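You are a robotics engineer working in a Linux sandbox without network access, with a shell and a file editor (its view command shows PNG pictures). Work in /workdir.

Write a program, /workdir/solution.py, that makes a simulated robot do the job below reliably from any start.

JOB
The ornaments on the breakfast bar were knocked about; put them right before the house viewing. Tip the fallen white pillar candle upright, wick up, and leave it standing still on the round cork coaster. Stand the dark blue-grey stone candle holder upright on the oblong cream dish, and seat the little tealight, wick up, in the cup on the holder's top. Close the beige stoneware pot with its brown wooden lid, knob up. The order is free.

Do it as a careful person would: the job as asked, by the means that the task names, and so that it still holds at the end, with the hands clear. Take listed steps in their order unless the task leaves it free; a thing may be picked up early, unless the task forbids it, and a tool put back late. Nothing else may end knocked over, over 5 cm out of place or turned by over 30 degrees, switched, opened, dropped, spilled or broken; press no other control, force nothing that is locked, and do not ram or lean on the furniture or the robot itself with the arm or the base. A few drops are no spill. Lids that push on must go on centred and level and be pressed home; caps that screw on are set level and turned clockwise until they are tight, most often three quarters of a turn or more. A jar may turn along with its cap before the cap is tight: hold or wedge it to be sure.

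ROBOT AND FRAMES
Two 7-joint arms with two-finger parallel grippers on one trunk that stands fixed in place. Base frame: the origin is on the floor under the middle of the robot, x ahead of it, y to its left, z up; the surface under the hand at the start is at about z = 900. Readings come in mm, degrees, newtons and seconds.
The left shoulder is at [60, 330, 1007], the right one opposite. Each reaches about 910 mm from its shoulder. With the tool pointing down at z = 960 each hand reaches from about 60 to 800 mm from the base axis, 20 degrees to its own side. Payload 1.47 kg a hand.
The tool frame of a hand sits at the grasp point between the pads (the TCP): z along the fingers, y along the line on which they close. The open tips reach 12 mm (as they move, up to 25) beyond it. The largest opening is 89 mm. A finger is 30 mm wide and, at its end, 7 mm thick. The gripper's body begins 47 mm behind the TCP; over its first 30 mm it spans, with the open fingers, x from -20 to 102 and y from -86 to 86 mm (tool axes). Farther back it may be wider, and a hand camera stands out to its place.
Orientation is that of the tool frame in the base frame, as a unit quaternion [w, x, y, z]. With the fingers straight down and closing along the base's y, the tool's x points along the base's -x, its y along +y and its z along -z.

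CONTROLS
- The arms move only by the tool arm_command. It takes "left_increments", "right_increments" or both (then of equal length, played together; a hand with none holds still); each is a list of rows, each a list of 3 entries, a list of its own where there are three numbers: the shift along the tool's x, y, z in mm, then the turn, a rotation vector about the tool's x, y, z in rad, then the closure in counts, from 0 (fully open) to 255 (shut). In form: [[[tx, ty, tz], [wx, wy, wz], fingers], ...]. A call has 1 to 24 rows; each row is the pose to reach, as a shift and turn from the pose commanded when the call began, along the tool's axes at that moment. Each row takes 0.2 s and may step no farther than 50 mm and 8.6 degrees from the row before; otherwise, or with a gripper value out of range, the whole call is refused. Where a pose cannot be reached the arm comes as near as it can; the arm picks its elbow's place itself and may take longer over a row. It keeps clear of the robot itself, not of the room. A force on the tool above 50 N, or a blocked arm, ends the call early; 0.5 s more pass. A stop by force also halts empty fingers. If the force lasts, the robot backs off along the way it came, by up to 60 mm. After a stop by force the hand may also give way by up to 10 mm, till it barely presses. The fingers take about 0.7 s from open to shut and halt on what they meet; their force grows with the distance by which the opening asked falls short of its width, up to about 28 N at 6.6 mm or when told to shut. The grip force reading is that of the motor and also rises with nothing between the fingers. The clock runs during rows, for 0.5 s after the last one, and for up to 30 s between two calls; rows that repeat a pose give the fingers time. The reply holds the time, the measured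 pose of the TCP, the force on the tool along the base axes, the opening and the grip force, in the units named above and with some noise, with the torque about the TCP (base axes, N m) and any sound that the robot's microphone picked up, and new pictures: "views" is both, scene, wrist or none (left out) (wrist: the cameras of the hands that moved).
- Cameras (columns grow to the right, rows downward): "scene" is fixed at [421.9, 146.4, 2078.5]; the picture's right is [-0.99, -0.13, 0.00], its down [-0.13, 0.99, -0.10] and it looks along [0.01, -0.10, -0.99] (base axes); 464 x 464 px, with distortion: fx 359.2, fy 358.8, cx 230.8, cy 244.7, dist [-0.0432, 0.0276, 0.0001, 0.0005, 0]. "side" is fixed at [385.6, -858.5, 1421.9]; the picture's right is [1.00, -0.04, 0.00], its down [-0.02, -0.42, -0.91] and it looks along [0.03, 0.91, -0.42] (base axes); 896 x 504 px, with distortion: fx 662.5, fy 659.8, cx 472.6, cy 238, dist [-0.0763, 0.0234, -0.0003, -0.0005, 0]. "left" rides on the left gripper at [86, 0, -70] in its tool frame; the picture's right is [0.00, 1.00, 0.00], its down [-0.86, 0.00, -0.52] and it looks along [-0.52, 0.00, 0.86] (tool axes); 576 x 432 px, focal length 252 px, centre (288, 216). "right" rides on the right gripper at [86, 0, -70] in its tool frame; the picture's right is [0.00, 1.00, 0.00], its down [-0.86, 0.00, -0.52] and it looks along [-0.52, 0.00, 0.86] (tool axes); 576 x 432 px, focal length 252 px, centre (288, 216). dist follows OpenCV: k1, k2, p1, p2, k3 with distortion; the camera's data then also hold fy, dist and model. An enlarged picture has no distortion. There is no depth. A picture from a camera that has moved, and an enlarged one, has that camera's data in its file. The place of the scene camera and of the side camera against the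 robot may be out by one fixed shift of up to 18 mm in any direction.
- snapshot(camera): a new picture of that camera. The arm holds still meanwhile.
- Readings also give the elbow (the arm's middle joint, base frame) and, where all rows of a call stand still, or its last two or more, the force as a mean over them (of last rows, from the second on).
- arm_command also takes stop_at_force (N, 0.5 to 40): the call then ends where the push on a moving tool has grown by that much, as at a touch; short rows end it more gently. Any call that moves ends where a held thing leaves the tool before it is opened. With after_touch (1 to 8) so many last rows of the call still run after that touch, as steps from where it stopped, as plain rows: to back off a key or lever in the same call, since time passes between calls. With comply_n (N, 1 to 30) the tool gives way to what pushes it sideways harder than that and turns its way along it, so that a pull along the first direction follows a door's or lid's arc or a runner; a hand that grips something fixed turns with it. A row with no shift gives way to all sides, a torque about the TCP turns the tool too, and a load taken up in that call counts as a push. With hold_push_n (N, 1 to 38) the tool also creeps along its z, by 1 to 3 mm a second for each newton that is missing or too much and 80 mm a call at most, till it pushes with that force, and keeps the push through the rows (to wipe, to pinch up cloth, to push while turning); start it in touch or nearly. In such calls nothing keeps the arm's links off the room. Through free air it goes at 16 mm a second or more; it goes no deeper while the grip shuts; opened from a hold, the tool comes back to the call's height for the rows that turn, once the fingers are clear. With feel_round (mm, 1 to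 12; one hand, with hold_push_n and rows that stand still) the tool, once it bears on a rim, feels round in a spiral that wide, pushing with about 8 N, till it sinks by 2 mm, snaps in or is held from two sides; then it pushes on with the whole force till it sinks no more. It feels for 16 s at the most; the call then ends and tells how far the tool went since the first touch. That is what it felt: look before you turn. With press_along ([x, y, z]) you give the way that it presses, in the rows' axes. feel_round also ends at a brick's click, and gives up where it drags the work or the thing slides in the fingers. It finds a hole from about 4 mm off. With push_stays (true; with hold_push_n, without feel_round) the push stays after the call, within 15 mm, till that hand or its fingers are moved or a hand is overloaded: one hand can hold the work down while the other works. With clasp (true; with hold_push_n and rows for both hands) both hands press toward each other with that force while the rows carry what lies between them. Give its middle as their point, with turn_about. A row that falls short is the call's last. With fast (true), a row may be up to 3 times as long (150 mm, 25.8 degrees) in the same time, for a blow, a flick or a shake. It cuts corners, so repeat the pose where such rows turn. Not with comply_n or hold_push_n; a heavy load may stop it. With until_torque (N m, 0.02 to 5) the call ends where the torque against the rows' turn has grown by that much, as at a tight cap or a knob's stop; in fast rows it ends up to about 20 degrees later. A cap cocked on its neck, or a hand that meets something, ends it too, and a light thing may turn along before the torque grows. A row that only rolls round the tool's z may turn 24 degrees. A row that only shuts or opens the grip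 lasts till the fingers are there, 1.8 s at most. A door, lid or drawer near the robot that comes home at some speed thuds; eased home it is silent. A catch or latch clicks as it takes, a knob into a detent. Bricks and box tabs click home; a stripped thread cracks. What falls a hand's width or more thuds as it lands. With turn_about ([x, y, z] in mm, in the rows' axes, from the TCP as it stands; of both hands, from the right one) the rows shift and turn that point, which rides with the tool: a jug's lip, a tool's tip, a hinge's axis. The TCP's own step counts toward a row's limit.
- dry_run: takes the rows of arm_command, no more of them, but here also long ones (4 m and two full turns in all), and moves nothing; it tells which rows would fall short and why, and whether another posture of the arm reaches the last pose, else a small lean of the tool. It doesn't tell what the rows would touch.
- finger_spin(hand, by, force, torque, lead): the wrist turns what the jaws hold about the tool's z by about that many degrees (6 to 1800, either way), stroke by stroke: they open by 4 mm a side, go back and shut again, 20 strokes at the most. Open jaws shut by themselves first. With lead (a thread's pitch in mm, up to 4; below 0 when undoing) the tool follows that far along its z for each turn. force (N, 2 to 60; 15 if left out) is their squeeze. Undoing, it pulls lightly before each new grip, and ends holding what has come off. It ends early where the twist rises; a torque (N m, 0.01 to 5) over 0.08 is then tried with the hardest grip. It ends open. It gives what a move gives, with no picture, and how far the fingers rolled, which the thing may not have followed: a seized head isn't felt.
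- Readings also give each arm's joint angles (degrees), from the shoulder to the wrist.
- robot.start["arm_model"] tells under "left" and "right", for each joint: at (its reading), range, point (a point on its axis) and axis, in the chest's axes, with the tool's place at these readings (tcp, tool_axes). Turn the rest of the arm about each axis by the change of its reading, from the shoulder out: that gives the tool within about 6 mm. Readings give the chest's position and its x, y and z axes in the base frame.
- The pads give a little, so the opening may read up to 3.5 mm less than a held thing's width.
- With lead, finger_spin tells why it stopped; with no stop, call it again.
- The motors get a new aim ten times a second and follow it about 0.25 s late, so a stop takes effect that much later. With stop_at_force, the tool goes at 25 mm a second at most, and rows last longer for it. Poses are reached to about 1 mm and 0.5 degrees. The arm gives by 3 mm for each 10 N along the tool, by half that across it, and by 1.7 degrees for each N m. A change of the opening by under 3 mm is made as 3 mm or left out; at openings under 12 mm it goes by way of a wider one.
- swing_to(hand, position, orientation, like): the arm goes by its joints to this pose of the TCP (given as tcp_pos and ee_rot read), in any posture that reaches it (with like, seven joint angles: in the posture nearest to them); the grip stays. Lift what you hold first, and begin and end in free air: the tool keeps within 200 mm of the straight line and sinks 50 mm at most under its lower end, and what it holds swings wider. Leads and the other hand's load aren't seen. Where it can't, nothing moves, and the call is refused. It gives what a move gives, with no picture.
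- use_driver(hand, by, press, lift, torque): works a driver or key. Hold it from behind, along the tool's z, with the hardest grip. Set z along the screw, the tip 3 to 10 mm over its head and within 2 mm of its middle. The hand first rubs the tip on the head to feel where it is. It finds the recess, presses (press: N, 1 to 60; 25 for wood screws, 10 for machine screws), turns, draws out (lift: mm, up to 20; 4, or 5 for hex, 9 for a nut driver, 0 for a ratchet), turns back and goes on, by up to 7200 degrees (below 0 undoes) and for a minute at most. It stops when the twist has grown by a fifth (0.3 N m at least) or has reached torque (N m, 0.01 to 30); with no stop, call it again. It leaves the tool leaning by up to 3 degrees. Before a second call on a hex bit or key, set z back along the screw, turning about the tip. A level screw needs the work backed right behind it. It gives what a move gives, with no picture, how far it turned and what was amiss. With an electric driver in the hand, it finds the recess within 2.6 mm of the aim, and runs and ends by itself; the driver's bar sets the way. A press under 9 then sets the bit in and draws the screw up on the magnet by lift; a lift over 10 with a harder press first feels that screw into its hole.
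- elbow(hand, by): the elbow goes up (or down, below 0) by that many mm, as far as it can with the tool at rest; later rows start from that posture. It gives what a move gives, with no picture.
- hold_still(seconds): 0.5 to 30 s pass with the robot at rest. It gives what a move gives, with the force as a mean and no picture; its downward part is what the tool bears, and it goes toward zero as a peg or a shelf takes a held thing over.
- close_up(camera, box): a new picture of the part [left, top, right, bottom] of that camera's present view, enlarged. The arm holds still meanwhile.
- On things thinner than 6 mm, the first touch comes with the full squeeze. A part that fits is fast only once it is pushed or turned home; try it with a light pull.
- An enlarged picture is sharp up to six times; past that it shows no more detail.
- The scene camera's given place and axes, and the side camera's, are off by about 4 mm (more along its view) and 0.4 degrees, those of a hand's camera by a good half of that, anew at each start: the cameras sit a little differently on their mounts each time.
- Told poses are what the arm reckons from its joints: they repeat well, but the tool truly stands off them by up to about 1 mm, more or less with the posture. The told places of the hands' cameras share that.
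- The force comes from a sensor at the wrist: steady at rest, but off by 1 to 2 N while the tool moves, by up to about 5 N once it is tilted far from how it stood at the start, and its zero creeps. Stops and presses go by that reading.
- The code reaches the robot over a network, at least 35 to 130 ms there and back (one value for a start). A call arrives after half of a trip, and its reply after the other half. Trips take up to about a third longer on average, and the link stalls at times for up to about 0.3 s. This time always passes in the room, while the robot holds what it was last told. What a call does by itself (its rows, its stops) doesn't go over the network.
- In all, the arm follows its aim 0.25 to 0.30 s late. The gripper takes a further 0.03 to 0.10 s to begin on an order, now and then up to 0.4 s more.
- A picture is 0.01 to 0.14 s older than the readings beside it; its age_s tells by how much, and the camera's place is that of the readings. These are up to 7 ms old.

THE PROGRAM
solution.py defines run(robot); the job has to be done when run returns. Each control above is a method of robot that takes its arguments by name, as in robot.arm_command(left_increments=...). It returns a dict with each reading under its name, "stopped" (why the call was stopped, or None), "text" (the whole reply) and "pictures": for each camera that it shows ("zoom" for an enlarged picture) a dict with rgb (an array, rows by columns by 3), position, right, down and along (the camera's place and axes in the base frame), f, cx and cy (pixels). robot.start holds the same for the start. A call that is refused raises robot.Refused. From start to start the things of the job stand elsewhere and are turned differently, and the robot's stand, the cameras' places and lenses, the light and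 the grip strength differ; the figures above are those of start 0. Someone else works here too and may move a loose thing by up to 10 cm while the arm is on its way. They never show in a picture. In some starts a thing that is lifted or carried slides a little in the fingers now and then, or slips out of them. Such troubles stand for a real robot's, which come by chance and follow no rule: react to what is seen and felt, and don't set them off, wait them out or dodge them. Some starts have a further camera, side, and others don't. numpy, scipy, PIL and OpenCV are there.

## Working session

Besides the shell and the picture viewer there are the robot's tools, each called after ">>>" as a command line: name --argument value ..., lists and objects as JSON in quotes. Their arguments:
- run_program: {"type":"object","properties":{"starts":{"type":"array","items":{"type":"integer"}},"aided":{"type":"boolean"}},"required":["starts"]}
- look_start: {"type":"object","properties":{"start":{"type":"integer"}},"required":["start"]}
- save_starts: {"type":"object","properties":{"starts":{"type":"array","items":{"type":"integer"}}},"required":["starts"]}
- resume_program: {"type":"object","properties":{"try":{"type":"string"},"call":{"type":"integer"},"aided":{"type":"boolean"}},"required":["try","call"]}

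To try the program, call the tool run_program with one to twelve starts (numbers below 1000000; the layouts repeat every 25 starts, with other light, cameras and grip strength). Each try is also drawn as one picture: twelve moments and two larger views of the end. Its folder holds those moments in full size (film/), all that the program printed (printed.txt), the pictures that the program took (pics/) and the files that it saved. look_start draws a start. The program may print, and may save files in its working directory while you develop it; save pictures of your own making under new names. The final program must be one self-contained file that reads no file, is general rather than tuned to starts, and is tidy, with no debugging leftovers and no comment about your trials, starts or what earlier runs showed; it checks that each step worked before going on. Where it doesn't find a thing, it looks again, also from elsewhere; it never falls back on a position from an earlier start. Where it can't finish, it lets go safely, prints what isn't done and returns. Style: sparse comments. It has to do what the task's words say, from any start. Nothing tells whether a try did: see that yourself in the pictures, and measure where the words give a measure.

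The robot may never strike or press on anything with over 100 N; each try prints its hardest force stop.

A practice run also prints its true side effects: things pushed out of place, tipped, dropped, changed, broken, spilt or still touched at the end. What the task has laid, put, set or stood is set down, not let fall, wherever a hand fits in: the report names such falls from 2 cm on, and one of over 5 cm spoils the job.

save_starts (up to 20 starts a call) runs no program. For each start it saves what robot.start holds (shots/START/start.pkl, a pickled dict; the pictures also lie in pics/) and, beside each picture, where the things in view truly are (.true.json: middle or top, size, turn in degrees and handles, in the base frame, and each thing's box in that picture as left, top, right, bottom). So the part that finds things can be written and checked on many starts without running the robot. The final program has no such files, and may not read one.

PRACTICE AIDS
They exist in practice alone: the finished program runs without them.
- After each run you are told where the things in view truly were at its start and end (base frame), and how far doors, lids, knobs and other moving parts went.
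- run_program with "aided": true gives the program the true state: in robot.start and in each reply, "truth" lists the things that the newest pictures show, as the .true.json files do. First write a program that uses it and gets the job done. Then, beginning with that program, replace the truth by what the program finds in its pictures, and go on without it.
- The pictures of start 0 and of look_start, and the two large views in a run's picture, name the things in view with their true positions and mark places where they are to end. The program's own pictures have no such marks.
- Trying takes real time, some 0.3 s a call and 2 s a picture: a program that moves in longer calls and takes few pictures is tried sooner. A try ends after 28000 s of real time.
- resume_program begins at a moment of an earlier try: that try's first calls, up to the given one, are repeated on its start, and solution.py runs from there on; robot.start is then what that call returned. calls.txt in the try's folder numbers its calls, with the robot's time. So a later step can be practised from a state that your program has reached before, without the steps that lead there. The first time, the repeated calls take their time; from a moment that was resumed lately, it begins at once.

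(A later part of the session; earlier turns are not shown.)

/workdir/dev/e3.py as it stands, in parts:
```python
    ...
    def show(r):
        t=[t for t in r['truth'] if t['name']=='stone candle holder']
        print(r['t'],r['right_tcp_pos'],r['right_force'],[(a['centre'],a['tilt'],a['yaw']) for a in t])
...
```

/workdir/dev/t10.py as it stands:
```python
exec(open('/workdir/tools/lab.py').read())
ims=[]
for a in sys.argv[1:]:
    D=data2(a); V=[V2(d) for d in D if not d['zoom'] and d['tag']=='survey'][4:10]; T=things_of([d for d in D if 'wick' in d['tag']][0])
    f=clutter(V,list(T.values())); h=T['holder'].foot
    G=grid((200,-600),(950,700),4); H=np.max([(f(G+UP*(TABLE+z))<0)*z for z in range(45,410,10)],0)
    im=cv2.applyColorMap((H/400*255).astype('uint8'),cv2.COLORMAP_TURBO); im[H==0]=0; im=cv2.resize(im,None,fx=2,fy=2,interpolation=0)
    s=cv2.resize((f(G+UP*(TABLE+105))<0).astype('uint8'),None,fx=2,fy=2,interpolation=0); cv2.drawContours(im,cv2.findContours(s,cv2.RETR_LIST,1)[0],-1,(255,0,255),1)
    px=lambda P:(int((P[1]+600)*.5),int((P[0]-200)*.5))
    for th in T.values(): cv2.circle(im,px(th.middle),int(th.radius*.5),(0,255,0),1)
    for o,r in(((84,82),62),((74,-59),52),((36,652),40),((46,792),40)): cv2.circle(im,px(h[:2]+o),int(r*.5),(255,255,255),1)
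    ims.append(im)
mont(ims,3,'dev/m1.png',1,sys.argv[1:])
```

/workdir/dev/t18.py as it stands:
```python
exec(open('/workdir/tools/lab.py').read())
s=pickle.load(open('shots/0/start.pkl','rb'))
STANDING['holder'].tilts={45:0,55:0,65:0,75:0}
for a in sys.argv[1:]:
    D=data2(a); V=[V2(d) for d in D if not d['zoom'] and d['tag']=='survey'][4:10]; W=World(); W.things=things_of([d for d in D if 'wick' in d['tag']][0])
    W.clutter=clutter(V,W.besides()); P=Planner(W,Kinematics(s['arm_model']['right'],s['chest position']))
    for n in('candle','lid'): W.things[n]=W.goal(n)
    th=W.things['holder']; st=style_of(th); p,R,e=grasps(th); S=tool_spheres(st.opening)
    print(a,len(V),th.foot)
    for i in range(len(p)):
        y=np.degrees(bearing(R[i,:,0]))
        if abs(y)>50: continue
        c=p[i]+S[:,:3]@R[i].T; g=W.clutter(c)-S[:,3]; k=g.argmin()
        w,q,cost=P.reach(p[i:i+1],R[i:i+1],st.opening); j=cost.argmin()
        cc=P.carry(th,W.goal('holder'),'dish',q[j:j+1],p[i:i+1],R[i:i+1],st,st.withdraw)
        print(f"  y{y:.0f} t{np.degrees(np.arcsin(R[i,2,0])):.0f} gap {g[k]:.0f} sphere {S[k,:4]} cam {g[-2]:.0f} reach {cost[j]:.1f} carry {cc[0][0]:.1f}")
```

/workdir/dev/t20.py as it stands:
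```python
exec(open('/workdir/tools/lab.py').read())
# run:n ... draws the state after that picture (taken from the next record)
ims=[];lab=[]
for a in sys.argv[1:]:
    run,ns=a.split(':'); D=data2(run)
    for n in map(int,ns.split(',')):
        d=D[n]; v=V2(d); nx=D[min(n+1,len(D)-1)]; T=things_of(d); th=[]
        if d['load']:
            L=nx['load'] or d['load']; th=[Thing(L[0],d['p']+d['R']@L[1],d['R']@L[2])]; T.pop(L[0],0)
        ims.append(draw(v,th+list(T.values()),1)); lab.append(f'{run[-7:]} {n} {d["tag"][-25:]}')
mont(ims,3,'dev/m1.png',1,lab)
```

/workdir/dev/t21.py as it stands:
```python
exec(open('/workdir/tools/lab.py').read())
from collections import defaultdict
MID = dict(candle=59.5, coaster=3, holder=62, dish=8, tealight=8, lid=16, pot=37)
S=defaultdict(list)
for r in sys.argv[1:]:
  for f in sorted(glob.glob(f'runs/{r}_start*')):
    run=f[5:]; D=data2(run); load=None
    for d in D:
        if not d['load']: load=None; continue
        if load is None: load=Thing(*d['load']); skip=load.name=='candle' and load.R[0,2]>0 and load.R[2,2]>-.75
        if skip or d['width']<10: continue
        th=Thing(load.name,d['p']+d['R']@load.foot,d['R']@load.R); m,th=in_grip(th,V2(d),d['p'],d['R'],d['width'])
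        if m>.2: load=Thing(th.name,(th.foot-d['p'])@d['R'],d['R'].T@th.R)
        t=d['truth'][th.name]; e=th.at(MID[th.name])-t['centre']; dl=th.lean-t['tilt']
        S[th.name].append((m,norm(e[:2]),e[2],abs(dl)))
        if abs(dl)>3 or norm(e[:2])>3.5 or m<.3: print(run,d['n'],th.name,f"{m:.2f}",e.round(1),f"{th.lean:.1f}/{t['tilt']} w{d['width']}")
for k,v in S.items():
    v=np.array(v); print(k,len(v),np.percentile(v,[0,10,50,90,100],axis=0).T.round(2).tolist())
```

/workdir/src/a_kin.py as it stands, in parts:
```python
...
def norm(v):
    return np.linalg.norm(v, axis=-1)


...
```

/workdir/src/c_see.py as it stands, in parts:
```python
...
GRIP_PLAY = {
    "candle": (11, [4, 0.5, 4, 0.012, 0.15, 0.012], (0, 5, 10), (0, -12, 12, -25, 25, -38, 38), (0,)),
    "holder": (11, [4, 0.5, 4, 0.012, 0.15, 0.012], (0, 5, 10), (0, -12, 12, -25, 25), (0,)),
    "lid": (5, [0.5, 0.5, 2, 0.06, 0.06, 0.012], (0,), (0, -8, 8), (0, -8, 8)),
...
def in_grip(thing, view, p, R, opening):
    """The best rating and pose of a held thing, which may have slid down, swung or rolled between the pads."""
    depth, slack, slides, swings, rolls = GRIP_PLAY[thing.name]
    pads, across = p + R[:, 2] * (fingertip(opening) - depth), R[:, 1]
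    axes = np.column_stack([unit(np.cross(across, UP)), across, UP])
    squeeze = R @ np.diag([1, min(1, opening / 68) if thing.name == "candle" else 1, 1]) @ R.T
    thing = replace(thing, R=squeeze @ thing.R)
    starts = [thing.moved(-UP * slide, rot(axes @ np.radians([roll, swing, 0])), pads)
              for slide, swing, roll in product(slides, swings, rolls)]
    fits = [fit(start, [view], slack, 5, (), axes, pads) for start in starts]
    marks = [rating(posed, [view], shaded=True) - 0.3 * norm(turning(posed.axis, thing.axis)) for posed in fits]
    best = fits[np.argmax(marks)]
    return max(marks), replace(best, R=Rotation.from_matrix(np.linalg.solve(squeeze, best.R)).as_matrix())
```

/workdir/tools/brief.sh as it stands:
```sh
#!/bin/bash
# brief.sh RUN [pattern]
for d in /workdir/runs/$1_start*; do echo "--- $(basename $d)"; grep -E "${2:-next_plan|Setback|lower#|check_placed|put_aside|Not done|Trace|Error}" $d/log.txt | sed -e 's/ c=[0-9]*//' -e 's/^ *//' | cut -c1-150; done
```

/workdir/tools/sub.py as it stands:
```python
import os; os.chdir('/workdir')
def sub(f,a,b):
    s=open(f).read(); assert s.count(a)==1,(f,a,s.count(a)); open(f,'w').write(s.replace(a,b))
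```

>>> run_program --starts '[35,30,32,34,37,39,40,42,44,45,47,48]' --aided true

```text
start 35: the program ran to its end; ended at 320 s after 163 calls; force stops 0; side effects: none; picture: runs/016_start35/film.png
truly, at the start (base frame, mm): pillar candle middle [556.0, 5.0, 934.0], turned -2.0 degrees; coaster middle [517.0, 287.0, 903.0], turned 173.0 degrees; stone candle holder middle [684.0, -372.0, 962.0], turned -68.0 degrees; butter dish middle [378.0, -73.0, 908.0], turned 90.0 degrees; tealight middle [761.0, 77.0, 908.0], turned 25.0 degrees; candle holder cup top [684.0, -372.0, 1007.0], turned -90.0 degrees; wooden lid middle [550.0, -135.0, 916.0], turned -89.0 degrees; stoneware pot middle [404.0, 369.0, 937.0], turned 179.0 degrees
truly, at the end (base frame, mm): pillar candle middle [518.0, 287.0, 965.0], turned -83.0 degrees; coaster middle [517.0, 286.0, 903.0], turned 173.0 degrees; stone candle holder middle [378.0, -75.0, 968.0], turned 22.0 degrees; butter dish middle [378.0, -73.0, 908.0], turned 90.0 degrees; tealight middle [378.0, -75.0, 1022.0], turned -25.0 degrees; candle holder cup top [378.0, -75.0, 1013.0], turned 0.0 degrees; wooden lid middle [405.0, 369.0, 986.0], turned -89.0 degrees; stoneware pot middle [405.0, 369.0, 937.0], turned 179.0 degrees; leaf bunch middle [750.0, -420.0, 1092.0], turned -90.0 degrees; teaspoon middle [615.0, 460.0, 907.0], turned -82.0 degrees
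All is in place. setbacks 0

start 30: the program ran to its end; ended at 330 s after 160 calls; force stops 0; side effects: none; picture: runs/016_start30/film.png
truly, at the start (base frame, mm): pillar candle middle [556.0, 56.0, 934.0], turned -2.0 degrees; coaster middle [677.0, 177.0, 903.0], turned -172.0 degrees; stone candle holder middle [684.0, -322.0, 962.0], turned -68.0 degrees; butter dish middle [348.0, -172.0, 908.0], turned 103.0 degrees; tealight middle [470.0, 348.0, 908.0], turned 17.0 degrees; candle holder cup top [684.0, -322.0, 1007.0], turned -90.0 degrees; wooden lid middle [550.0, -85.0, 916.0], turned -89.0 degrees; stoneware pot middle [425.0, 212.0, 937.0], turned 145.0 degrees; leaf bunch middle [750.0, -370.0, 1092.0], turned -90.0 degrees
truly, at the end (base frame, mm): pillar candle middle [677.0, 177.0, 965.0], turned -104.0 degrees; coaster middle [677.0, 177.0, 903.0], turned -172.0 degrees; stone candle holder middle [342.0, -168.0, 968.0], turned -109.0 degrees; butter dish middle [348.0, -172.0, 908.0], turned 103.0 degrees; tealight middle [342.0, -168.0, 1022.0], turned 13.0 degrees; candle holder cup top [342.0, -168.0, 1013.0], turned -131.0 degrees; wooden lid middle [425.0, 211.0, 986.0], turned -90.0 degrees; stoneware pot middle [425.0, 212.0, 937.0], turned 144.0 degrees; leaf bunch middle [750.0, -370.0, 1092.0], turned -90.0 degrees; teaspoon middle [615.0, 510.0, 907.0], turned -82.0 degrees
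All is in place. setbacks 1

start 32: the program ran to its end; ended at 324 s after 151 calls; force stops 0; side effects: none; picture: runs/016_start32/film.png
truly, at the start (base frame, mm): pillar candle middle [604.0, -45.0, 934.0], turned -2.0 degrees; coaster middle [518.0, 443.0, 903.0], turned -68.0 degrees; stone candle holder middle [734.0, -422.0, 962.0], turned -68.0 degrees; butter dish middle [410.0, -294.0, 908.0], turned -108.0 degrees; tealight middle [557.0, 9.0, 908.0], turned 36.0 degrees; candle holder cup top [734.0, -422.0, 1007.0], turned -90.0 degrees; wooden lid middle [600.0, -185.0, 916.0], turned -89.0 degrees; stoneware pot middle [448.0, 133.0, 937.0], turned -48.0 degrees
truly, at the end (base frame, mm): pillar candle middle [518.0, 447.0, 965.0], turned -83.0 degrees; coaster middle [519.0, 443.0, 903.0], turned -68.0 degrees; stone candle holder middle [410.0, -295.0, 968.0], turned -4.0 degrees; butter dish middle [410.0, -294.0, 908.0], turned -108.0 degrees; tealight middle [410.0, -296.0, 1022.0], turned 30.0 degrees; candle holder cup top [410.0, -295.0, 1013.0], turned -26.0 degrees; wooden lid middle [448.0, 133.0, 986.0], turned -89.0 degrees; stoneware pot middle [448.0, 133.0, 937.0], turned -48.0 degrees; leaf bunch middle [810.0, -466.0, 1092.0], turned -96.0 degrees
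truly, parts that move: kettle switch turns from 0 (shut) to 14 (open) degrees: 0 at the start, 0 to 0 on the way, 0 at the end
All is in place. setbacks 1

start 34: the program ran to its end; ended at 352 s after 168 calls; force stops 0; side effects: none; picture: runs/016_start34/film.png
truly, at the start (base frame, mm): pillar candle middle [556.0, 55.0, 934.0], turned -2.0 degrees; coaster middle [447.0, 213.0, 903.0], turned -165.0 degrees; stone candle holder middle [684.0, -322.0, 962.0], turned -68.0 degrees; butter dish middle [338.0, -135.0, 908.0], turned -147.0 degrees; tealight middle [612.0, 216.0, 908.0], turned -36.0 degrees; candle holder cup top [684.0, -322.0, 1007.0], turned -90.0 degrees; wooden lid middle [550.0, -85.0, 916.0], turned -89.0 degrees; stoneware pot middle [433.0, 403.0, 937.0], turned 102.0 degrees; leaf bunch middle [750.0, -370.0, 1092.0], turned -90.0 degrees
truly, at the end (base frame, mm): pillar candle middle [447.0, 213.0, 965.0], turned -82.0 degrees; coaster middle [447.0, 212.0, 903.0], turned -165.0 degrees; stone candle holder middle [337.0, -135.0, 968.0], turned -100.0 degrees; butter dish middle [338.0, -135.0, 908.0], turned -147.0 degrees; tealight middle [337.0, -135.0, 1022.0], turned -36.0 degrees; candle holder cup top [337.0, -135.0, 1013.0], turned -122.0 degrees; wooden lid middle [434.0, 403.0, 986.0], turned -95.0 degrees; stoneware pot middle [433.0, 403.0, 937.0], turned 102.0 degrees; leaf bunch middle [750.0, -370.0, 1092.0], turned -90.0 degrees; teaspoon middle [615.0, 510.0, 907.0], turned -82.0 degrees
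All is in place. setbacks 1

start 37: the program ran to its end; ended at 276 s after 140 calls; force stops 0; side effects: none; picture: runs/016_start37/film.png
truly, at the start (base frame, mm): pillar candle middle [606.0, -45.0, 934.0], turned -2.0 degrees; coaster middle [429.0, 405.0, 903.0], turned 83.0 degrees; stone candle holder middle [734.0, -422.0, 962.0], turned -68.0 degrees; butter dish middle [423.0, -170.0, 908.0], turned -128.0 degrees; tealight middle [624.0, 265.0, 908.0], turned 176.0 degrees; candle holder cup top [734.0, -422.0, 1007.0], turned -90.0 degrees; wooden lid middle [600.0, -185.0, 916.0], turned -89.0 degrees; stoneware pot middle [418.0, 123.0, 937.0], turned 83.0 degrees
truly, at the end (base frame, mm): pillar candle middle [430.0, 406.0, 965.0], turned -101.0 degrees; coaster middle [429.0, 404.0, 903.0], turned 83.0 degrees; stone candle holder middle [423.0, -169.0, 968.0], turned -84.0 degrees; butter dish middle [423.0, -170.0, 908.0], turned -128.0 degrees; tealight middle [422.0, -167.0, 1022.0], turned 134.0 degrees; candle holder cup top [423.0, -169.0, 1013.0], turned -106.0 degrees; wooden lid middle [417.0, 123.0, 986.0], turned -88.0 degrees; stoneware pot middle [418.0, 123.0, 937.0], turned 83.0 degrees; leaf bunch middle [800.0, -470.0, 1092.0], turned -90.0 degrees
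truly, parts that move: kettle switch turns from 0 (shut) to 14 (open) degrees: 0 at the start, 0 to 0 on the way, 0 at the end
All is in place. setbacks 0

start 39: the program ran to its end; ended at 346 s after 160 calls; force stops 0; side effects: none; picture: runs/016_start39/film.png
truly, at the start (base frame, mm): pillar candle middle [556.0, 5.0, 934.0], turned -2.0 degrees; coaster middle [492.0, 208.0, 903.0], turned -88.0 degrees; stone candle holder middle [684.0, -372.0, 962.0], turned -68.0 degrees; butter dish middle [357.0, -150.0, 908.0], turned -169.0 degrees; tealight middle [671.0, 27.0, 908.0], turned 152.0 degrees; candle holder cup top [684.0, -372.0, 1007.0], turned -90.0 degrees; wooden lid middle [550.0, -135.0, 916.0], turned -89.0 degrees; stoneware pot middle [315.0, 119.0, 937.0], turned 26.0 degrees
truly, at the end (base frame, mm): pillar candle middle [494.0, 206.0, 965.0], turned -82.0 degrees; coaster middle [492.0, 207.0, 903.0], turned -88.0 degrees; stone candle holder middle [356.0, -149.0, 968.0], turned -65.0 degrees; butter dish middle [357.0, -150.0, 908.0], turned -169.0 degrees; tealight middle [355.0, -149.0, 1022.0], turned 149.0 degrees; candle holder cup top [356.0, -149.0, 1013.0], turned -87.0 degrees; wooden lid middle [314.0, 119.0, 986.0], turned -89.0 degrees; stoneware pot middle [315.0, 119.0, 937.0], turned 26.0 degrees; leaf bunch middle [750.0, -420.0, 1092.0], turned -90.0 degrees; teaspoon middle [615.0, 460.0, 907.0], turned -82.0 degrees
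All is in place. setbacks 1

start 40: the program ran to its end; ended at 598 s after 235 calls; force stops 0; side effects: none; picture: runs/016_start40/film.png
truly, at the start (base frame, mm): pillar candle middle [606.0, 55.0, 934.0], turned -2.0 degrees; coaster middle [610.0, 360.0, 903.0], turned -90.0 degrees; stone candle holder middle [734.0, -322.0, 962.0], turned -68.0 degrees; butter dish middle [415.0, 212.0, 908.0], turned -178.0 degrees; tealight middle [576.0, 270.0, 908.0], turned -22.0 degrees; candle holder cup top [734.0, -322.0, 1007.0], turned -90.0 degrees; wooden lid middle [600.0, -85.0, 916.0], turned -89.0 degrees; stoneware pot middle [447.0, 431.0, 937.0], turned -38.0 degrees
truly, at the end (base frame, mm): pillar candle middle [615.0, 365.0, 939.0], turned -40.0 degrees; coaster middle [608.0, 358.0, 903.0], turned -90.0 degrees; stone candle holder middle [416.0, 212.0, 968.0], turned -30.0 degrees; butter dish middle [415.0, 212.0, 908.0], turned -178.0 degrees; tealight middle [415.0, 211.0, 1022.0], turned -25.0 degrees; candle holder cup top [416.0, 212.0, 1013.0], turned -52.0 degrees; wooden lid middle [447.0, 432.0, 986.0], turned -89.0 degrees; stoneware pot middle [447.0, 431.0, 937.0], turned -38.0 degrees; leaf bunch middle [800.0, -370.0, 1092.0], turned -90.0 degrees
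truly, parts that move: kettle switch turns from 0 (shut) to 14 (open) degrees: 0 at the start, 0 to 0 on the way, 0 at the end
Not done: the candle is not upright in its place on the coaster. setbacks 0

start 42: the program ran to its end; ended at 276 s after 140 calls; force stops 0; side effects: none; picture: runs/016_start42/film.png
truly, at the start (base frame, mm): pillar candle middle [615.0, -21.0, 947.0], turned -28.0 degrees; coaster middle [545.0, 539.0, 903.0], turned -152.0 degrees; stone candle holder middle [734.0, -372.0, 962.0], turned -68.0 degrees; butter dish middle [632.0, 54.0, 908.0], turned -14.0 degrees; tealight middle [597.0, 319.0, 908.0], turned -47.0 degrees; candle holder cup top [734.0, -372.0, 1007.0], turned -90.0 degrees; wooden lid middle [600.0, -135.0, 916.0], turned -89.0 degrees; stoneware pot middle [363.0, 68.0, 937.0], turned 139.0 degrees
truly, at the end (base frame, mm): pillar candle middle [547.0, 539.0, 965.0], turned -67.0 degrees; coaster middle [546.0, 539.0, 903.0], turned -152.0 degrees; stone candle holder middle [633.0, 54.0, 968.0], turned -10.0 degrees; butter dish middle [632.0, 54.0, 908.0], turned -14.0 degrees; tealight middle [632.0, 53.0, 1022.0], turned -65.0 degrees; candle holder cup top [633.0, 54.0, 1013.0], turned -32.0 degrees; wooden lid middle [363.0, 68.0, 986.0], turned -90.0 degrees; stoneware pot middle [363.0, 68.0, 937.0], turned 139.0 degrees; leaf bunch middle [800.0, -420.0, 1092.0], turned -90.0 degrees
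truly, parts that move: kettle switch turns from 0 (shut) to 14 (open) degrees: 0 at the start, 0 to 0 on the way, 0 at the end
All is in place. setbacks 0

start 44: the program ran to its end; ended at 282 s after 140 calls; force stops 0; side effects: none; picture: runs/016_start44/film.png
truly, at the start (base frame, mm): pillar candle middle [556.0, 5.0, 934.0], turned -2.0 degrees; coaster middle [683.0, 110.0, 903.0], turned 2.0 degrees; stone candle holder middle [684.0, -372.0, 962.0], turned -68.0 degrees; butter dish middle [325.0, -183.0, 908.0], turned -72.0 degrees; tealight middle [465.0, 335.0, 908.0], turned 99.0 degrees; candle holder cup top [684.0, -372.0, 1007.0], turned -90.0 degrees; wooden lid middle [550.0, -135.0, 916.0], turned -89.0 degrees; stoneware pot middle [483.0, 147.0, 937.0], turned 166.0 degrees
truly, at the end (base frame, mm): pillar candle middle [683.0, 109.0, 965.0], turned -150.0 degrees; coaster middle [682.0, 109.0, 903.0], turned 2.0 degrees; stone candle holder middle [324.0, -182.0, 968.0], turned -116.0 degrees; butter dish middle [325.0, -183.0, 908.0], turned -72.0 degrees; tealight middle [325.0, -182.0, 1022.0], turned 99.0 degrees; candle holder cup top [324.0, -182.0, 1013.0], turned -138.0 degrees; wooden lid middle [483.0, 147.0, 986.0], turned -90.0 degrees; stoneware pot middle [483.0, 147.0, 937.0], turned 166.0 degrees; leaf bunch middle [750.0, -420.0, 1092.0], turned -90.0 degrees; teaspoon middle [615.0, 460.0, 907.0], turned -82.0 degrees
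truly, parts that move: kettle switch turns from 0 (shut) to 14 (open) degrees: 0 at the start, 0 to 0 on the way, 0 at the end
All is in place. setbacks 0

start 45: the program ran to its end; ended at 275 s after 137 calls; force stops 0; side effects: none; picture: runs/016_start45/film.png
truly, at the start (base frame, mm): pillar candle middle [556.0, -45.0, 934.0], turned -2.0 degrees; coaster middle [612.0, 69.0, 903.0], turned -92.0 degrees; stone candle holder middle [684.0, -422.0, 962.0], turned -68.0 degrees; butter dish middle [389.0, -98.0, 908.0], turned 115.0 degrees; tealight middle [368.0, 189.0, 908.0], turned 31.0 degrees; candle holder cup top [684.0, -422.0, 1007.0], turned -90.0 degrees; wooden lid middle [550.0, -185.0, 916.0], turned -89.0 degrees; stoneware pot middle [404.0, 356.0, 937.0], turned 166.0 degrees
truly, at the end (base frame, mm): pillar candle middle [612.0, 68.0, 965.0], turned -127.0 degrees; coaster middle [611.0, 69.0, 903.0], turned -92.0 degrees; stone candle holder middle [390.0, -96.0, 968.0], turned 5.0 degrees; butter dish middle [389.0, -98.0, 908.0], turned 115.0 degrees; tealight middle [391.0, -95.0, 1022.0], turned 29.0 degrees; candle holder cup top [390.0, -96.0, 1013.0], turned -17.0 degrees; wooden lid middle [403.0, 356.0, 986.0], turned -89.0 degrees; stoneware pot middle [404.0, 356.0, 937.0], turned 166.0 degrees; leaf bunch middle [750.0, -470.0, 1092.0], turned -90.0 degrees; sugar bowl lid middle [680.0, 520.0, 976.0], turned -90.0 degrees; teaspoon middle [615.0, 410.0, 907.0], turned -82.0 degrees
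truly, parts that move: kettle switch turns from 0 (shut) to 14 (open) degrees: 0 at the start, 0 to 0 on the way, 0 at the end
All is in place. setbacks 0

start 47: the program ran to its end; ended at 566 s after 227 calls; force stops 0; side effects: none; picture: runs/016_start47/film.png
truly, at the start (base frame, mm): pillar candle middle [556.0, -45.0, 934.0], turned -2.0 degrees; coaster middle [576.0, 146.0, 903.0], turned -152.0 degrees; stone candle holder middle [684.0, -422.0, 962.0], turned -68.0 degrees; butter dish middle [310.0, -110.0, 908.0], turned -57.0 degrees; tealight middle [626.0, -15.0, 908.0], turned -57.0 degrees; candle holder cup top [684.0, -422.0, 1007.0], turned -90.0 degrees; wooden lid middle [550.0, -185.0, 916.0], turned -89.0 degrees; stoneware pot middle [416.0, 188.0, 937.0], turned 86.0 degrees; mug middle [720.0, 230.0, 947.0], turned -120.0 degrees
truly, at the end (base frame, mm): pillar candle middle [577.0, 147.0, 965.0], turned -104.0 degrees; coaster middle [577.0, 146.0, 903.0], turned -152.0 degrees; stone candle holder middle [310.0, -110.0, 968.0], turned 17.0 degrees; butter dish middle [310.0, -110.0, 908.0], turned -57.0 degrees; tealight middle [310.0, -110.0, 1022.0], turned -57.0 degrees; candle holder cup top [310.0, -110.0, 1013.0], turned -5.0 degrees; wooden lid middle [416.0, 188.0, 986.0], turned -101.0 degrees; stoneware pot middle [416.0, 188.0, 937.0], turned 86.0 degrees; leaf bunch middle [750.0, -470.0, 1092.0], turned -90.0 degrees; sugar bowl lid middle [680.0, 520.0, 976.0], turned -90.0 degrees; teaspoon middle [615.0, 410.0, 907.0], turned -82.0 degrees
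All is in place. setbacks 3

start 48: the program ran to its end; ended at 353 s after 163 calls; force stops 0; side effects: none; picture: runs/016_start48/film.png
truly, at the start (base frame, mm): pillar candle middle [634.0, -1.0, 934.0], turned -2.0 degrees; coaster middle [488.0, 487.0, 903.0], turned -164.0 degrees; stone candle holder middle [734.0, -372.0, 962.0], turned -68.0 degrees; butter dish middle [363.0, -81.0, 908.0], turned -12.0 degrees; tealight middle [495.0, 12.0, 908.0], turned 179.0 degrees; candle holder cup top [734.0, -372.0, 1007.0], turned -90.0 degrees; wooden lid middle [600.0, -135.0, 916.0], turned -89.0 degrees; stoneware pot middle [319.0, 149.0, 937.0], turned -174.0 degrees
truly, at the end (base frame, mm): pillar candle middle [488.0, 487.0, 965.0], turned -36.0 degrees; coaster middle [488.0, 487.0, 903.0], turned -164.0 degrees; stone candle holder middle [363.0, -81.0, 968.0], turned 24.0 degrees; butter dish middle [363.0, -81.0, 908.0], turned -12.0 degrees; tealight middle [363.0, -82.0, 1022.0], turned -179.0 degrees; candle holder cup top [363.0, -81.0, 1013.0], turned 2.0 degrees; wooden lid middle [319.0, 148.0, 986.0], turned -89.0 degrees; stoneware pot middle [319.0, 149.0, 937.0], turned -174.0 degrees; leaf bunch middle [800.0, -420.0, 1092.0], turned -90.0 degrees
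truly, parts that move: kettle switch turns from 0 (shut) to 14 (open) degrees: 0 at the start, 0 to 0 on the way, 0 at the end
All is in place. setbacks 1
```

```bash
cd /workdir && cat > tools/show.sh <<'E'
#!/bin/bash
# show.sh RUNDIR from to
sed -e 's/ c=[0-9]*//' -e 's/^ *//' -e 's/  */ /g' -e 's/true tilt/tt/' /workdir/runs/$1/log.txt | grep -v "${4:-^wick_|^plan#|sight 0.[012]}" -E | sed -n "$2,$3p" | cut -c1-150
E
chmod +x tools/show.sh; tools/brief.sh 016 "Setback|put_aside|Not done|False" | paste -sd' ' | sed 's/--- /\n/g' | cut -c1-300; tools/show.sh 016_start40 8 42; python tools/stats.py 016 | grep -v "^search\|^inspect"
```

```text
016_start30 put_aside#40 t=223 at [ 618.6 -322.3 1026.5] Setback: stopped in row 5 (right hand): the held thing left the tool 
016_start32 Setback: stopped in row 5 (right hand): the force on the tool changed by as much as was asked 
016_start34 put_aside#29 t=155 at [600.4  46.2 965.6] Setback: stopped in row 6 (left hand): the held thing left the tool 
016_start35 check_placed#34 t=172 0.56 in place False lid [405.7 368.1 987.9] lean 4.9 ERR [-0.3 -0.9 -1.1] true tilt 4 
016_start37 
016_start39 Setback: stopped in row 8 (right hand): the force on the tool changed by as much as was asked 
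016_start40 Not done: the candle is not upright in its place on the coaster. 
016_start42 
016_start44 
016_start45 
016_start47 put_aside#29 t=158 at [472.5 -82.6 966.7] Setback: stopped in row 6 (right hand): the held thing left the tool Setback: the lid is not where it was seen put_aside#46 t=321 at [ 607.3 -422.7 1029.2] Setback: stopped in row 6 (right hand): the held thing left the tool 
016_start48 Setback: the lid is not where it was seen
survey#13 t=58 undone candle lid holder tealight
next_plan#13 t=58 == candle>coaster left cost 0.6 yaw -92 tilt 32
rating 0.76 candle [605.9 56.3 933.4] lean 89.7 ERR [-0.1 1.3 -0.6] tt 90
rating 0.69 candle [605.8 55.8 933. ] lean 89.7 ERR [-0.2 0.8 -1. ] tt 90
take#15 t=104 width 64.5 candle [606.2 55.8 933. ] lean 89.7 ERR [-0.8 0.8 -1. ] tt 90
in_grip#16 t=106 0.12 moved 38.5 candle [606.7 63.4 972.7] lean 49.3 ERR [-0.3 1.4 3.7] tt 43
route#16 t=106 cost 0.5 turn -22 margin 55.0 bow 74
in_grip#17 t=109 0.15 moved 17.3 candle [553.2 276.7 998. ] lean 19.9 ERR [ -8.8 -29.3 -3. ] tt 20
route#17 t=109 cost 0.4 turn 0 margin 22.0 bow 13
in_grip#18 t=112 0.11 moved 14.0 candle [614.8 370.7 984.5] lean 11.0 ERR [ -9.2 -27.3 -15.5] tt 47
route#18 t=112 cost 0.4 turn -22 margin 22.0 bow 0
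in_grip#19 t=114 0.13 moved 15.9 candle [618.5 369.6 971. ] lean 8.3 ERR [-19.5 -21.4 -18. ] tt 47
route#19 t=114 cost 0.3 turn 0 margin 22.0 bow 0
in_grip#20 t=116 0.12 moved 16.2 candle [618.8 370.5 964.5] lean 7.2 ERR [-19.2 -20.5 -17.5] tt 47
check_target#20 t=116 0.47 sight 0.31 coaster [610.6 361.2 903.9] lean 0.0 ERR [0.6 1.2 0.9] tt 0
stop: the force on the tool changed by as much [606.1, 355.4, 988.8] F [0.0, -0.2, -3.0] w 64.5 
in_grip#21 t=121 0.07 moved 15.8 candle [616.2 368.3 946.5] lean 8.2 ERR [-19.8 -22.7 -18.5] tt 47
lower#21 t=121 True foot [ 0.2 -0.2 -7.2] lean 0.1
check_placed#22 t=125 0.23 in place True candle [610.8 361. 965.8] lean 0.0 ERR [-4.2 -4. 26.8] tt 90
confirmed#24 t=134 dish 0.76/1 hold 0.43/3 pot 0.51/1 coas 0.28/3 lid 0.45/3 teal 0.50/2 cand 0.08/7
confirmed#28 t=175 dish 0.77/0 hold 0.52/2 pot 0.49/0 coas 0.19/2 lid 0.47/1 teal 0.59/0 cand 0.13/4
search#28 t=175 0.61 0.60 0.60 0.60 0.60 0.38* 0.33* candle [616. 364.5 937.9] lean 89.9 ERR [ 1. -0.5 -1.1] tt 90
search#28 t=175 0.19 0.18* 0.17* 0.17* 0.17* 0.15* 0.14* coaster [699.6 530. 903. ] lean 0.0 ERR [ 91.6 172. 0. ] tt 0
confirmed#32 t=205 dish 0.73/0 hold 0.53/2 pot 0.51/0 coas 0.18/0 lid 0.48/1 teal 0.59/0 cand 0.12/28
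search#32 t=205 0.61 0.61 0.61 0.61 0.60 0.60 0.58 candle [615.3 364.4 938.4] lean 89.9 ERR [ 0.3 -0.6 -0.6] tt 90
search#32 t=205 0.19 0.18 0.18* 0.17* 0.17* 0.15* 0.14* coaster [708.8 542.5 903. ] lean 0.0 ERR [100.8 184.5 -0. ] tt 0
survey#38 t=247 undone candle lid holder tealight
next_plan#38 t=247 == lid>pot left cost 1.4 yaw -45 tilt 9
rating 0.61 lid [600. -84.5 916. ] lean 0.0 ERR [-0. 0.5 0. ] tt 0
rating 0.55 lid [600.3 -84.6 916.2] lean 0.0 ERR [0.3 0.4 0.2] tt 0
take#40 t=271 width 18.7 lid [600.6 -84.3 916.2] lean 0.0 ERR [ 0.6 -0.3 0.2] tt 0
in_grip#41 t=272 0.61 moved 0.3 lid [600.5 -84.7 937.8] lean 0.1 ERR [ 0.5 0.3 -0.2] tt 0
route#41 t=272 cost 0.3 turn 0 margin 22.0 bow 65
in_grip#42 t=277 0.53 moved 0.4 lid [ 441. 335.3 1008.8] lean 1.0 ERR [-0. 0.3 -0.2] tt 0
check_target#42 t=277 0.60 sight 0.46 pot [446.8 432.5 937. ] lean 0.0 ERR [-0.2 1.5 -0. ] tt 0
check_placed candle    n 12 rating low [0.23 0.52 0.54 0.55] med 0.58 xy 2.3/5.8 z 2.2/26.8 lean 1.4/90.0
check_placed holder    n 12 rating low [0.55 0.57 0.58 0.59] med 0.61 xy 1.8/2.4 z 0.7/1.5 lean 0.3/0.4
check_placed lid       n 13 rating low [0.56 0.56 0.56 0.56] med 0.59 xy 1.4/1.6 z 1.0/1.1 lean 1.2/1.3
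check_placed tealight  n 12 rating low [0.51 0.51 0.52 0.53] med 0.54 xy 2.4/2.9 z 2.8/3.0 lean 2.9/3.1
check_target coaster   n 15 rating low [0.33 0.33 0.36 0.39] med 0.43 xy 2.0/4.9 z 1.0/1.1 lean 0.0/0.0
check_target dish      n  4 rating low [0.51 0.58 0.6  0.62] med 0.59 xy 2.4/2.6 z 1.3/1.4 lean 0.0/0.0
check_target holder    n 30 rating low [0.43 0.45 0.48 0.52] med 0.56 xy 1.2/1.4 z 0.8/1.4 lean 0.3/0.4
check_target pot       n 30 rating low [0.41 0.42 0.44 0.44] med 0.50 xy 1.1/1.5 z 1.0/1.2 lean 0.0/0.0
in_grip      candle    n 56 rating low [0.07 0.11 0.12 0.12] med 0.54 xy 2.4/30.6 z 2.3/18.5 lean 1.8/39.8
in_grip      holder    n 63 rating low [0.02 0.11 0.32 0.4 ] med 0.57 xy 2.0/61.3 z 1.6/24.1 lean 0.7/3.6
in_grip      lid       n 67 rating low [0.02 0.05 0.46 0.49] med 0.56 xy 1.4/68.5 z 1.4/21.4 lean 0.9/1.7
in_grip      tealight  n 58 rating low [0.4  0.44 0.45 0.46] med 0.58 xy 1.6/2.3 z 1.2/1.7 lean 0.9/1.8
016_start30 in_grip#40 holder r0.11 e[-52.7   0.5  23.1] lean 0.5/0
016_start30 in_grip#46 holder r0.32 e[ 3.4 -3.6 -0.4] lean 9.6/6
016_start30 in_grip#47 holder r0.4 e[ 2.8 -3.4 -1.1] lean 0.3/3
016_start30 in_grip#48 holder r0.43 e[ 3.5 -3.1 -0.9] lean 0.5/2
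016_start30 in_grip#49 holder r0.47 e[ 3.  -3.3 -0.9] lean 0.4/3
016_start34 in_grip#29 lid r0.02 e[23.7 64.3 21.3] lean 1.7/0
016_start40 in_grip#16 candle r0.12 e[-0.3  1.4  3.7] lean 49.3/43
016_start40 in_grip#17 candle r0.15 e[ -8.8 -29.3  -3. ] lean 19.9/20
016_start40 in_grip#18 candle r0.11 e[ -9.2 -27.3 -15.5] lean 11.0/47
016_start40 in_grip#19 candle r0.13 e[-19.5 -21.4 -18. ] lean 8.3/47
016_start40 in_grip#20 candle r0.12 e[-19.2 -20.5 -17.5] lean 7.2/47
016_start40 in_grip#21 candle r0.07 e[-19.8 -22.7 -18.5] lean 8.2/47
016_start40 check_placed#22 candle r0.23 e[-4.2 -4.  26.8] lean 0.0/90
016_start47 in_grip#29 lid r0.05 e[-33.3  50.4  21.4] lean 1.6/0
016_start47 in_grip#46 holder r0.02 e[-61.3   0.1  24.1] lean 2.7/0
```

```bash
cd /workdir && export OMP_NUM_THREADS=1; for s in 32 39; do grep -B5 -A9 "^Setback" runs/016_start$s/log.txt | grep -v "search\|wick\| plan#" | sed -e 's/  */ /g' | cut -c1-140; echo; done; grep -B8 "in place False" runs/016_start35/log.txt | sed -e 's/  */ /g' | cut -c1-140; grep -A9 "== holder" runs/016_start30/log.txt | tail -10 | sed -e 's/  */ /g' | cut -c1-140; python dev/t20.py 016_start40:16,18,20 016_start30:44,46,49
```

```text
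survey#36 t=184 c=0 undone holder tealight
next_plan#36 t=184 c=0 == holder>dish right cost 7.2 yaw 46 tilt 75
 rating 0.54 holder [ 735. -421.6 961.4] lean 0.0 ERR [ 1. 0.4 -0.6] true tilt 0
 stop: the force on the tool changed by as much [726.0, -431.2, 1004.9] F [-1.1, -0.2, 0.5] w 81.6 
Setback: stopped in row 5 (right hand): the force on the tool changed by as much as was asked
 confirmed#39 t=219 c=0 dish 0.72/1 pot 0.27/2 coas 0.37/5 teal 0.55/2 cand 0.48/2 lid 0.52/0 hold 0.49/2
survey#39 t=219 c=0 undone holder tealight
next_plan#39 t=219 c=2 == holder>dish right cost 9.1 yaw -1 tilt 65
 rating 0.59 holder [ 735.2 -422.2 961.5] lean 0.0 ERR [ 1.2 -0.2 -0.5] true tilt 0
 rating 0.58 holder [ 735.5 -422.2 961.5] lean 0.0 ERR [ 1.5 -0.2 -0.5] true tilt 0
take#41 t=241 c=0 width 66.8 holder [ 735.5 -422.1 961.5] lean 0.0 ERR [ 1.5 -0.1 -0.5] true tilt 0
in_grip#42 t=243 c=0 0.58 moved 0.4 holder [ 645. -422.2 983.5] lean 0.2 ERR [ 1. -0.2 -0.5] true tilt 0
check_target#42 t=243 c=0 0.00 sight 0.00 dish [ 410.4 -293.1 907.6] lean 0.0 ERR [ 0.4 0.9 -0.4] true tilt 0

 confirmed#36 t=177 c=0 dish 0.69/2 hold 0.47/1 pot 0.42/1 coas 0.32/2 teal 0.56/1 cand 0.65/1 lid 0.55/1
survey#36 t=177 c=0 undone holder tealight
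next_plan#36 t=177 c=0 == holder>dish right cost 2.2 yaw 1 tilt 75
 stop: the force on the tool changed by as much [606.9, -372.6, 1036.3] F [0.1, 0.1, 0.0] w 81.5 
Setback: stopped in row 8 (right hand): the force on the tool changed by as much as was asked
 confirmed#38 t=204 c=0 dish 0.70/1 hold 0.02/11 pot 0.42/1 coas 0.37/2 teal 0.57/1 cand 0.66/1 lid 0.56/1
 confirmed#42 t=246 c=1 dish 0.76/0 hold 0.01/5 pot 0.47/1 coas 0.49/0 teal 0.56/0 cand 0.67/1 lid 0.59/1
survey#42 t=246 c=4 undone holder tealight
next_plan#42 t=246 c=1 == holder>dish right cost 0.9 yaw -49 tilt 75
 rating 0.58 holder [ 617.2 -416.6 961.5] lean 0.0 ERR [ 1.2 -1.6 -0.5] true tilt 0
 rating 0.56 holder [ 617.3 -416.8 961.4] lean 0.0 ERR [ 1.3 -1.8 -0.6] true tilt 0
take#44 t=269 c=0 width 67.2 holder [ 617.1 -417. 961.5] lean 0.1 ERR [ 1.1 -2. -0.5] true tilt 0

in_grip#31 t=163 c=0 0.52 moved 0.3 lid [ 404.7 368.8 1011.6] lean 1.1 ERR [-0.3 -1.2 -1.4] true tilt 0
check_target#31 t=163 c=0 0.41 sight 0.37 pot [404.7 368.2 937.4] lean 0.0 ERR [ 0.7 -0.8 0.4] true tilt 0
route#31 t=163 c=0 cost 0.3 turn 0 margin 22.0 bow 0
in_grip#32 t=166 c=0 0.56 moved 0.2 lid [404.3 368.5 998. ] lean 0.1 ERR [ 0.3 -0.5 -1. ] true tilt 1
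check_target#32 t=166 c=0 0.43 sight 0.30 pot [404.6 368. 937.4] lean 0.0 ERR [ 0.6 -1. 0.4] true tilt 0
 stop: the force on the tool changed by as much [409.4, 367.7, 1017.4] F [-1.2, 0.3, 0.2] w 18.4 
 in_grip#33 t=169 c=0 0.54 moved 0.7 lid [405.7 367.9 988. ] lean 3.8 ERR [-0.3 -1.1 -1. ] true tilt 4
lower#33 t=169 c=0 True foot [ 2.1 -0.5 1.6] lean 3.8
check_placed#34 t=172 c=0 0.56 in place False lid [405.7 368.1 987.9] lean 4.9 ERR [-0.3 -0.9 -1.1] true tilt 4
next_plan#42 t=234 c=0 == holder>dish right cost 2.6 yaw 0 tilt 75
 rating 0.57 holder [ 680.4 -324.4 962.3] lean 0.0 ERR [ 0.4 -1.4 0.3] true tilt 0
 rating 0.53 holder [ 680.3 -324.5 962.3] lean 0.0 ERR [ 0.3 -1.5 0.3] true tilt 0
take#44 t=254 c=0 width 66.8 holder [ 680.3 -324.5 962.3] lean 0.3 ERR [ 0.3 -1.5 0.3] true tilt 0
in_grip#45 t=256 c=0 0.52 moved 0.6 holder [ 590.7 -314.5 983.9] lean 0.6 ERR [ 0.7 -1.5 -0.1] true tilt 0
check_target#45 t=256 c=0 0.00 sight 0.00 dish [ 348.4 -171.5 907.8] lean 0.0 ERR [ 0.4 0.5 -0.2] true tilt 0
route#45 t=256 c=0 cost 0.4 turn -45 margin 22.0 bow 0
in_grip#46 t=259 c=0 0.32 moved 11.0 holder [ 435.4 -222.6 986.6] lean 9.6 ERR [ 3.4 -3.6 -0.4] true tilt 6
check_target#46 t=259 c=0 0.00 sight 0.04 dish [ 348.4 -171.5 907.8] lean 0.0 ERR [ 0.4 0.5 -0.2] true tilt 0
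route#46 t=259 c=0 cost 0.5 turn 0 margin 22.0 bow 0
```

View /workdir/dev/m1.png

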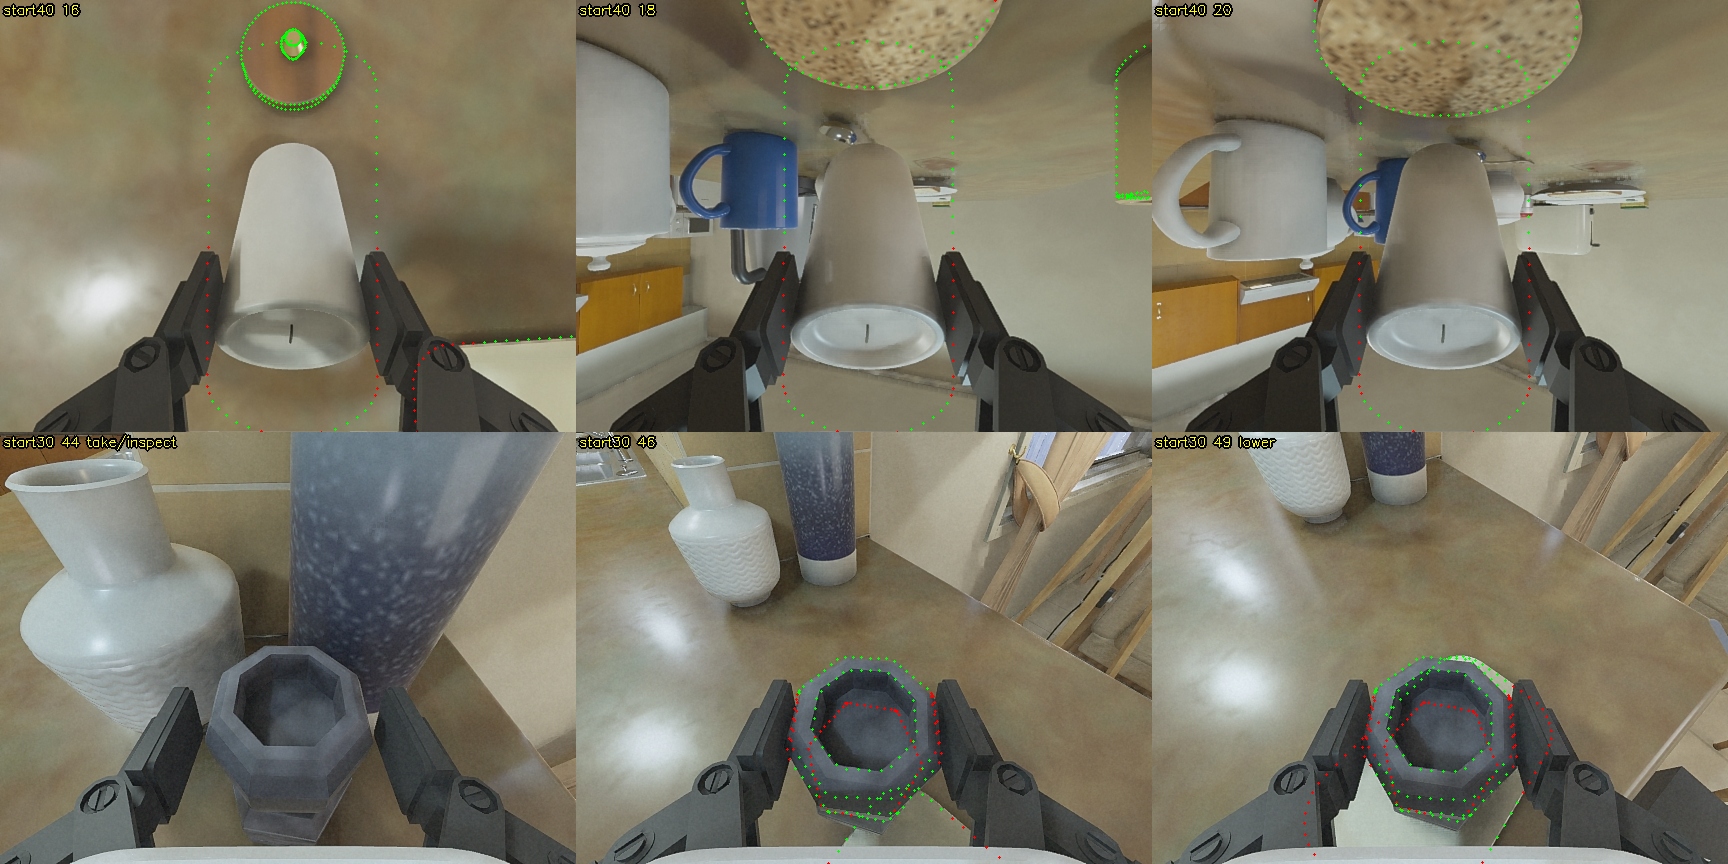

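```bash
cd /workdir && export OMP_NUM_THREADS=1 && python - <<'E'
exec(open('/workdir/tools/sub.py').read())
sub('src/c_see.py','(0, 5, 10), (0, -12, 12, -25, 25, -38, 38), (0,))','(0, 6, 12), range(-72, 73, 12), (0,))')
sub('src/c_see.py','(0, 5, 10), (0, -12, 12, -25, 25), (0,))','(0, 5, 10, 15), range(-28, 29, 7), (0,))')
sub('src/c_see.py','- 0.3 * norm(turning','- 0.15 * norm(turning')
E
time python dev/t21.py 015 016; sed -i 's/mont(ims,3/ims=[cv2.resize(i[170:,:280],None,fx=2,fy=2,interpolation=0) for i in ims]; mont(ims,3/' dev/t10.py; python dev/t10.py 016_start32 016_start37 016_start47; python dev/t18.py 016_start32 | grep "t75\|t65"
```

```text
015_start36 58 holder 0.11 [-57.9   2.   10.6] 0.2/0 w52.8
015_start36 90 candle 0.09 [  3.  -47.6  82.9] 90.9/0 w54.4
015_start41 49 holder 0.21 [-21.8  -0.1  26. ] 0.2/0 w52.5
016_start30 40 holder 0.11 [-52.7   0.5  23.1] 0.5/0 w52.7
016_start32 46 holder 0.58 [ 1.8  3.4 -1.7] 2.3/0 w66.8
016_start47 46 holder 0.05 [-66.3   0.2  22.8] 11.5/0 w52.8
candle 81 [[0.09, 0.48, 0.54, 0.64, 0.69], [0.17, 0.47, 1.14, 1.79, 47.65], [-6.42, -1.16, 0.41, 1.48, 82.89], [0.08, 0.21, 0.63, 1.56, 90.91]]
lid 116 [[0.46, 0.51, 0.56, 0.59, 0.61], [0.12, 0.39, 0.81, 1.22, 1.85], [-1.85, -1.27, -0.45, 0.16, 0.87], [0.01, 0.17, 0.56, 1.14, 1.75]]
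holder 116 [[0.05, 0.52, 0.57, 0.59, 0.63], [0.04, 0.51, 1.07, 1.98, 66.27], [-2.18, -1.27, -0.41, 0.25, 25.98], [0.03, 0.1, 0.31, 0.71, 11.48]]
tealight 106 [[0.39, 0.46, 0.58, 0.64, 0.68], [0.03, 0.33, 0.78, 1.45, 2.25], [-1.6, -0.63, 0.16, 1.09, 2.88], [0.07, 0.17, 0.53, 0.84, 1.79]]
  y-44 t65 gap -41 sphere [  0.   -69.   -47.34  12.  ] cam -6 reach 24.9 carry 1.2
  y-44 t75 gap -37 sphere [  0.   -69.   -47.34  12.  ] cam -5 reach 22.6 carry 1.1
  y1 t65 gap -11 sphere [  9.   -47.5   -3.34   6.5 ] cam 24 reach 8.5 carry 2.8
  y1 t75 gap -11 sphere [  9.   -47.5   -3.34   6.5 ] cam 37 reach 8.4 carry 0.6
  y46 t65 gap -10 sphere [  0.    55.   -25.34  14.  ] cam 26 reach 7.8 carry 0.4
  y46 t75 gap -8 sphere [  0.    55.   -25.34  14.  ] cam 31 reach 6.8 carry 0.4
real	1m21.201s
user	1m21.222s
sys	0m0.647s
```

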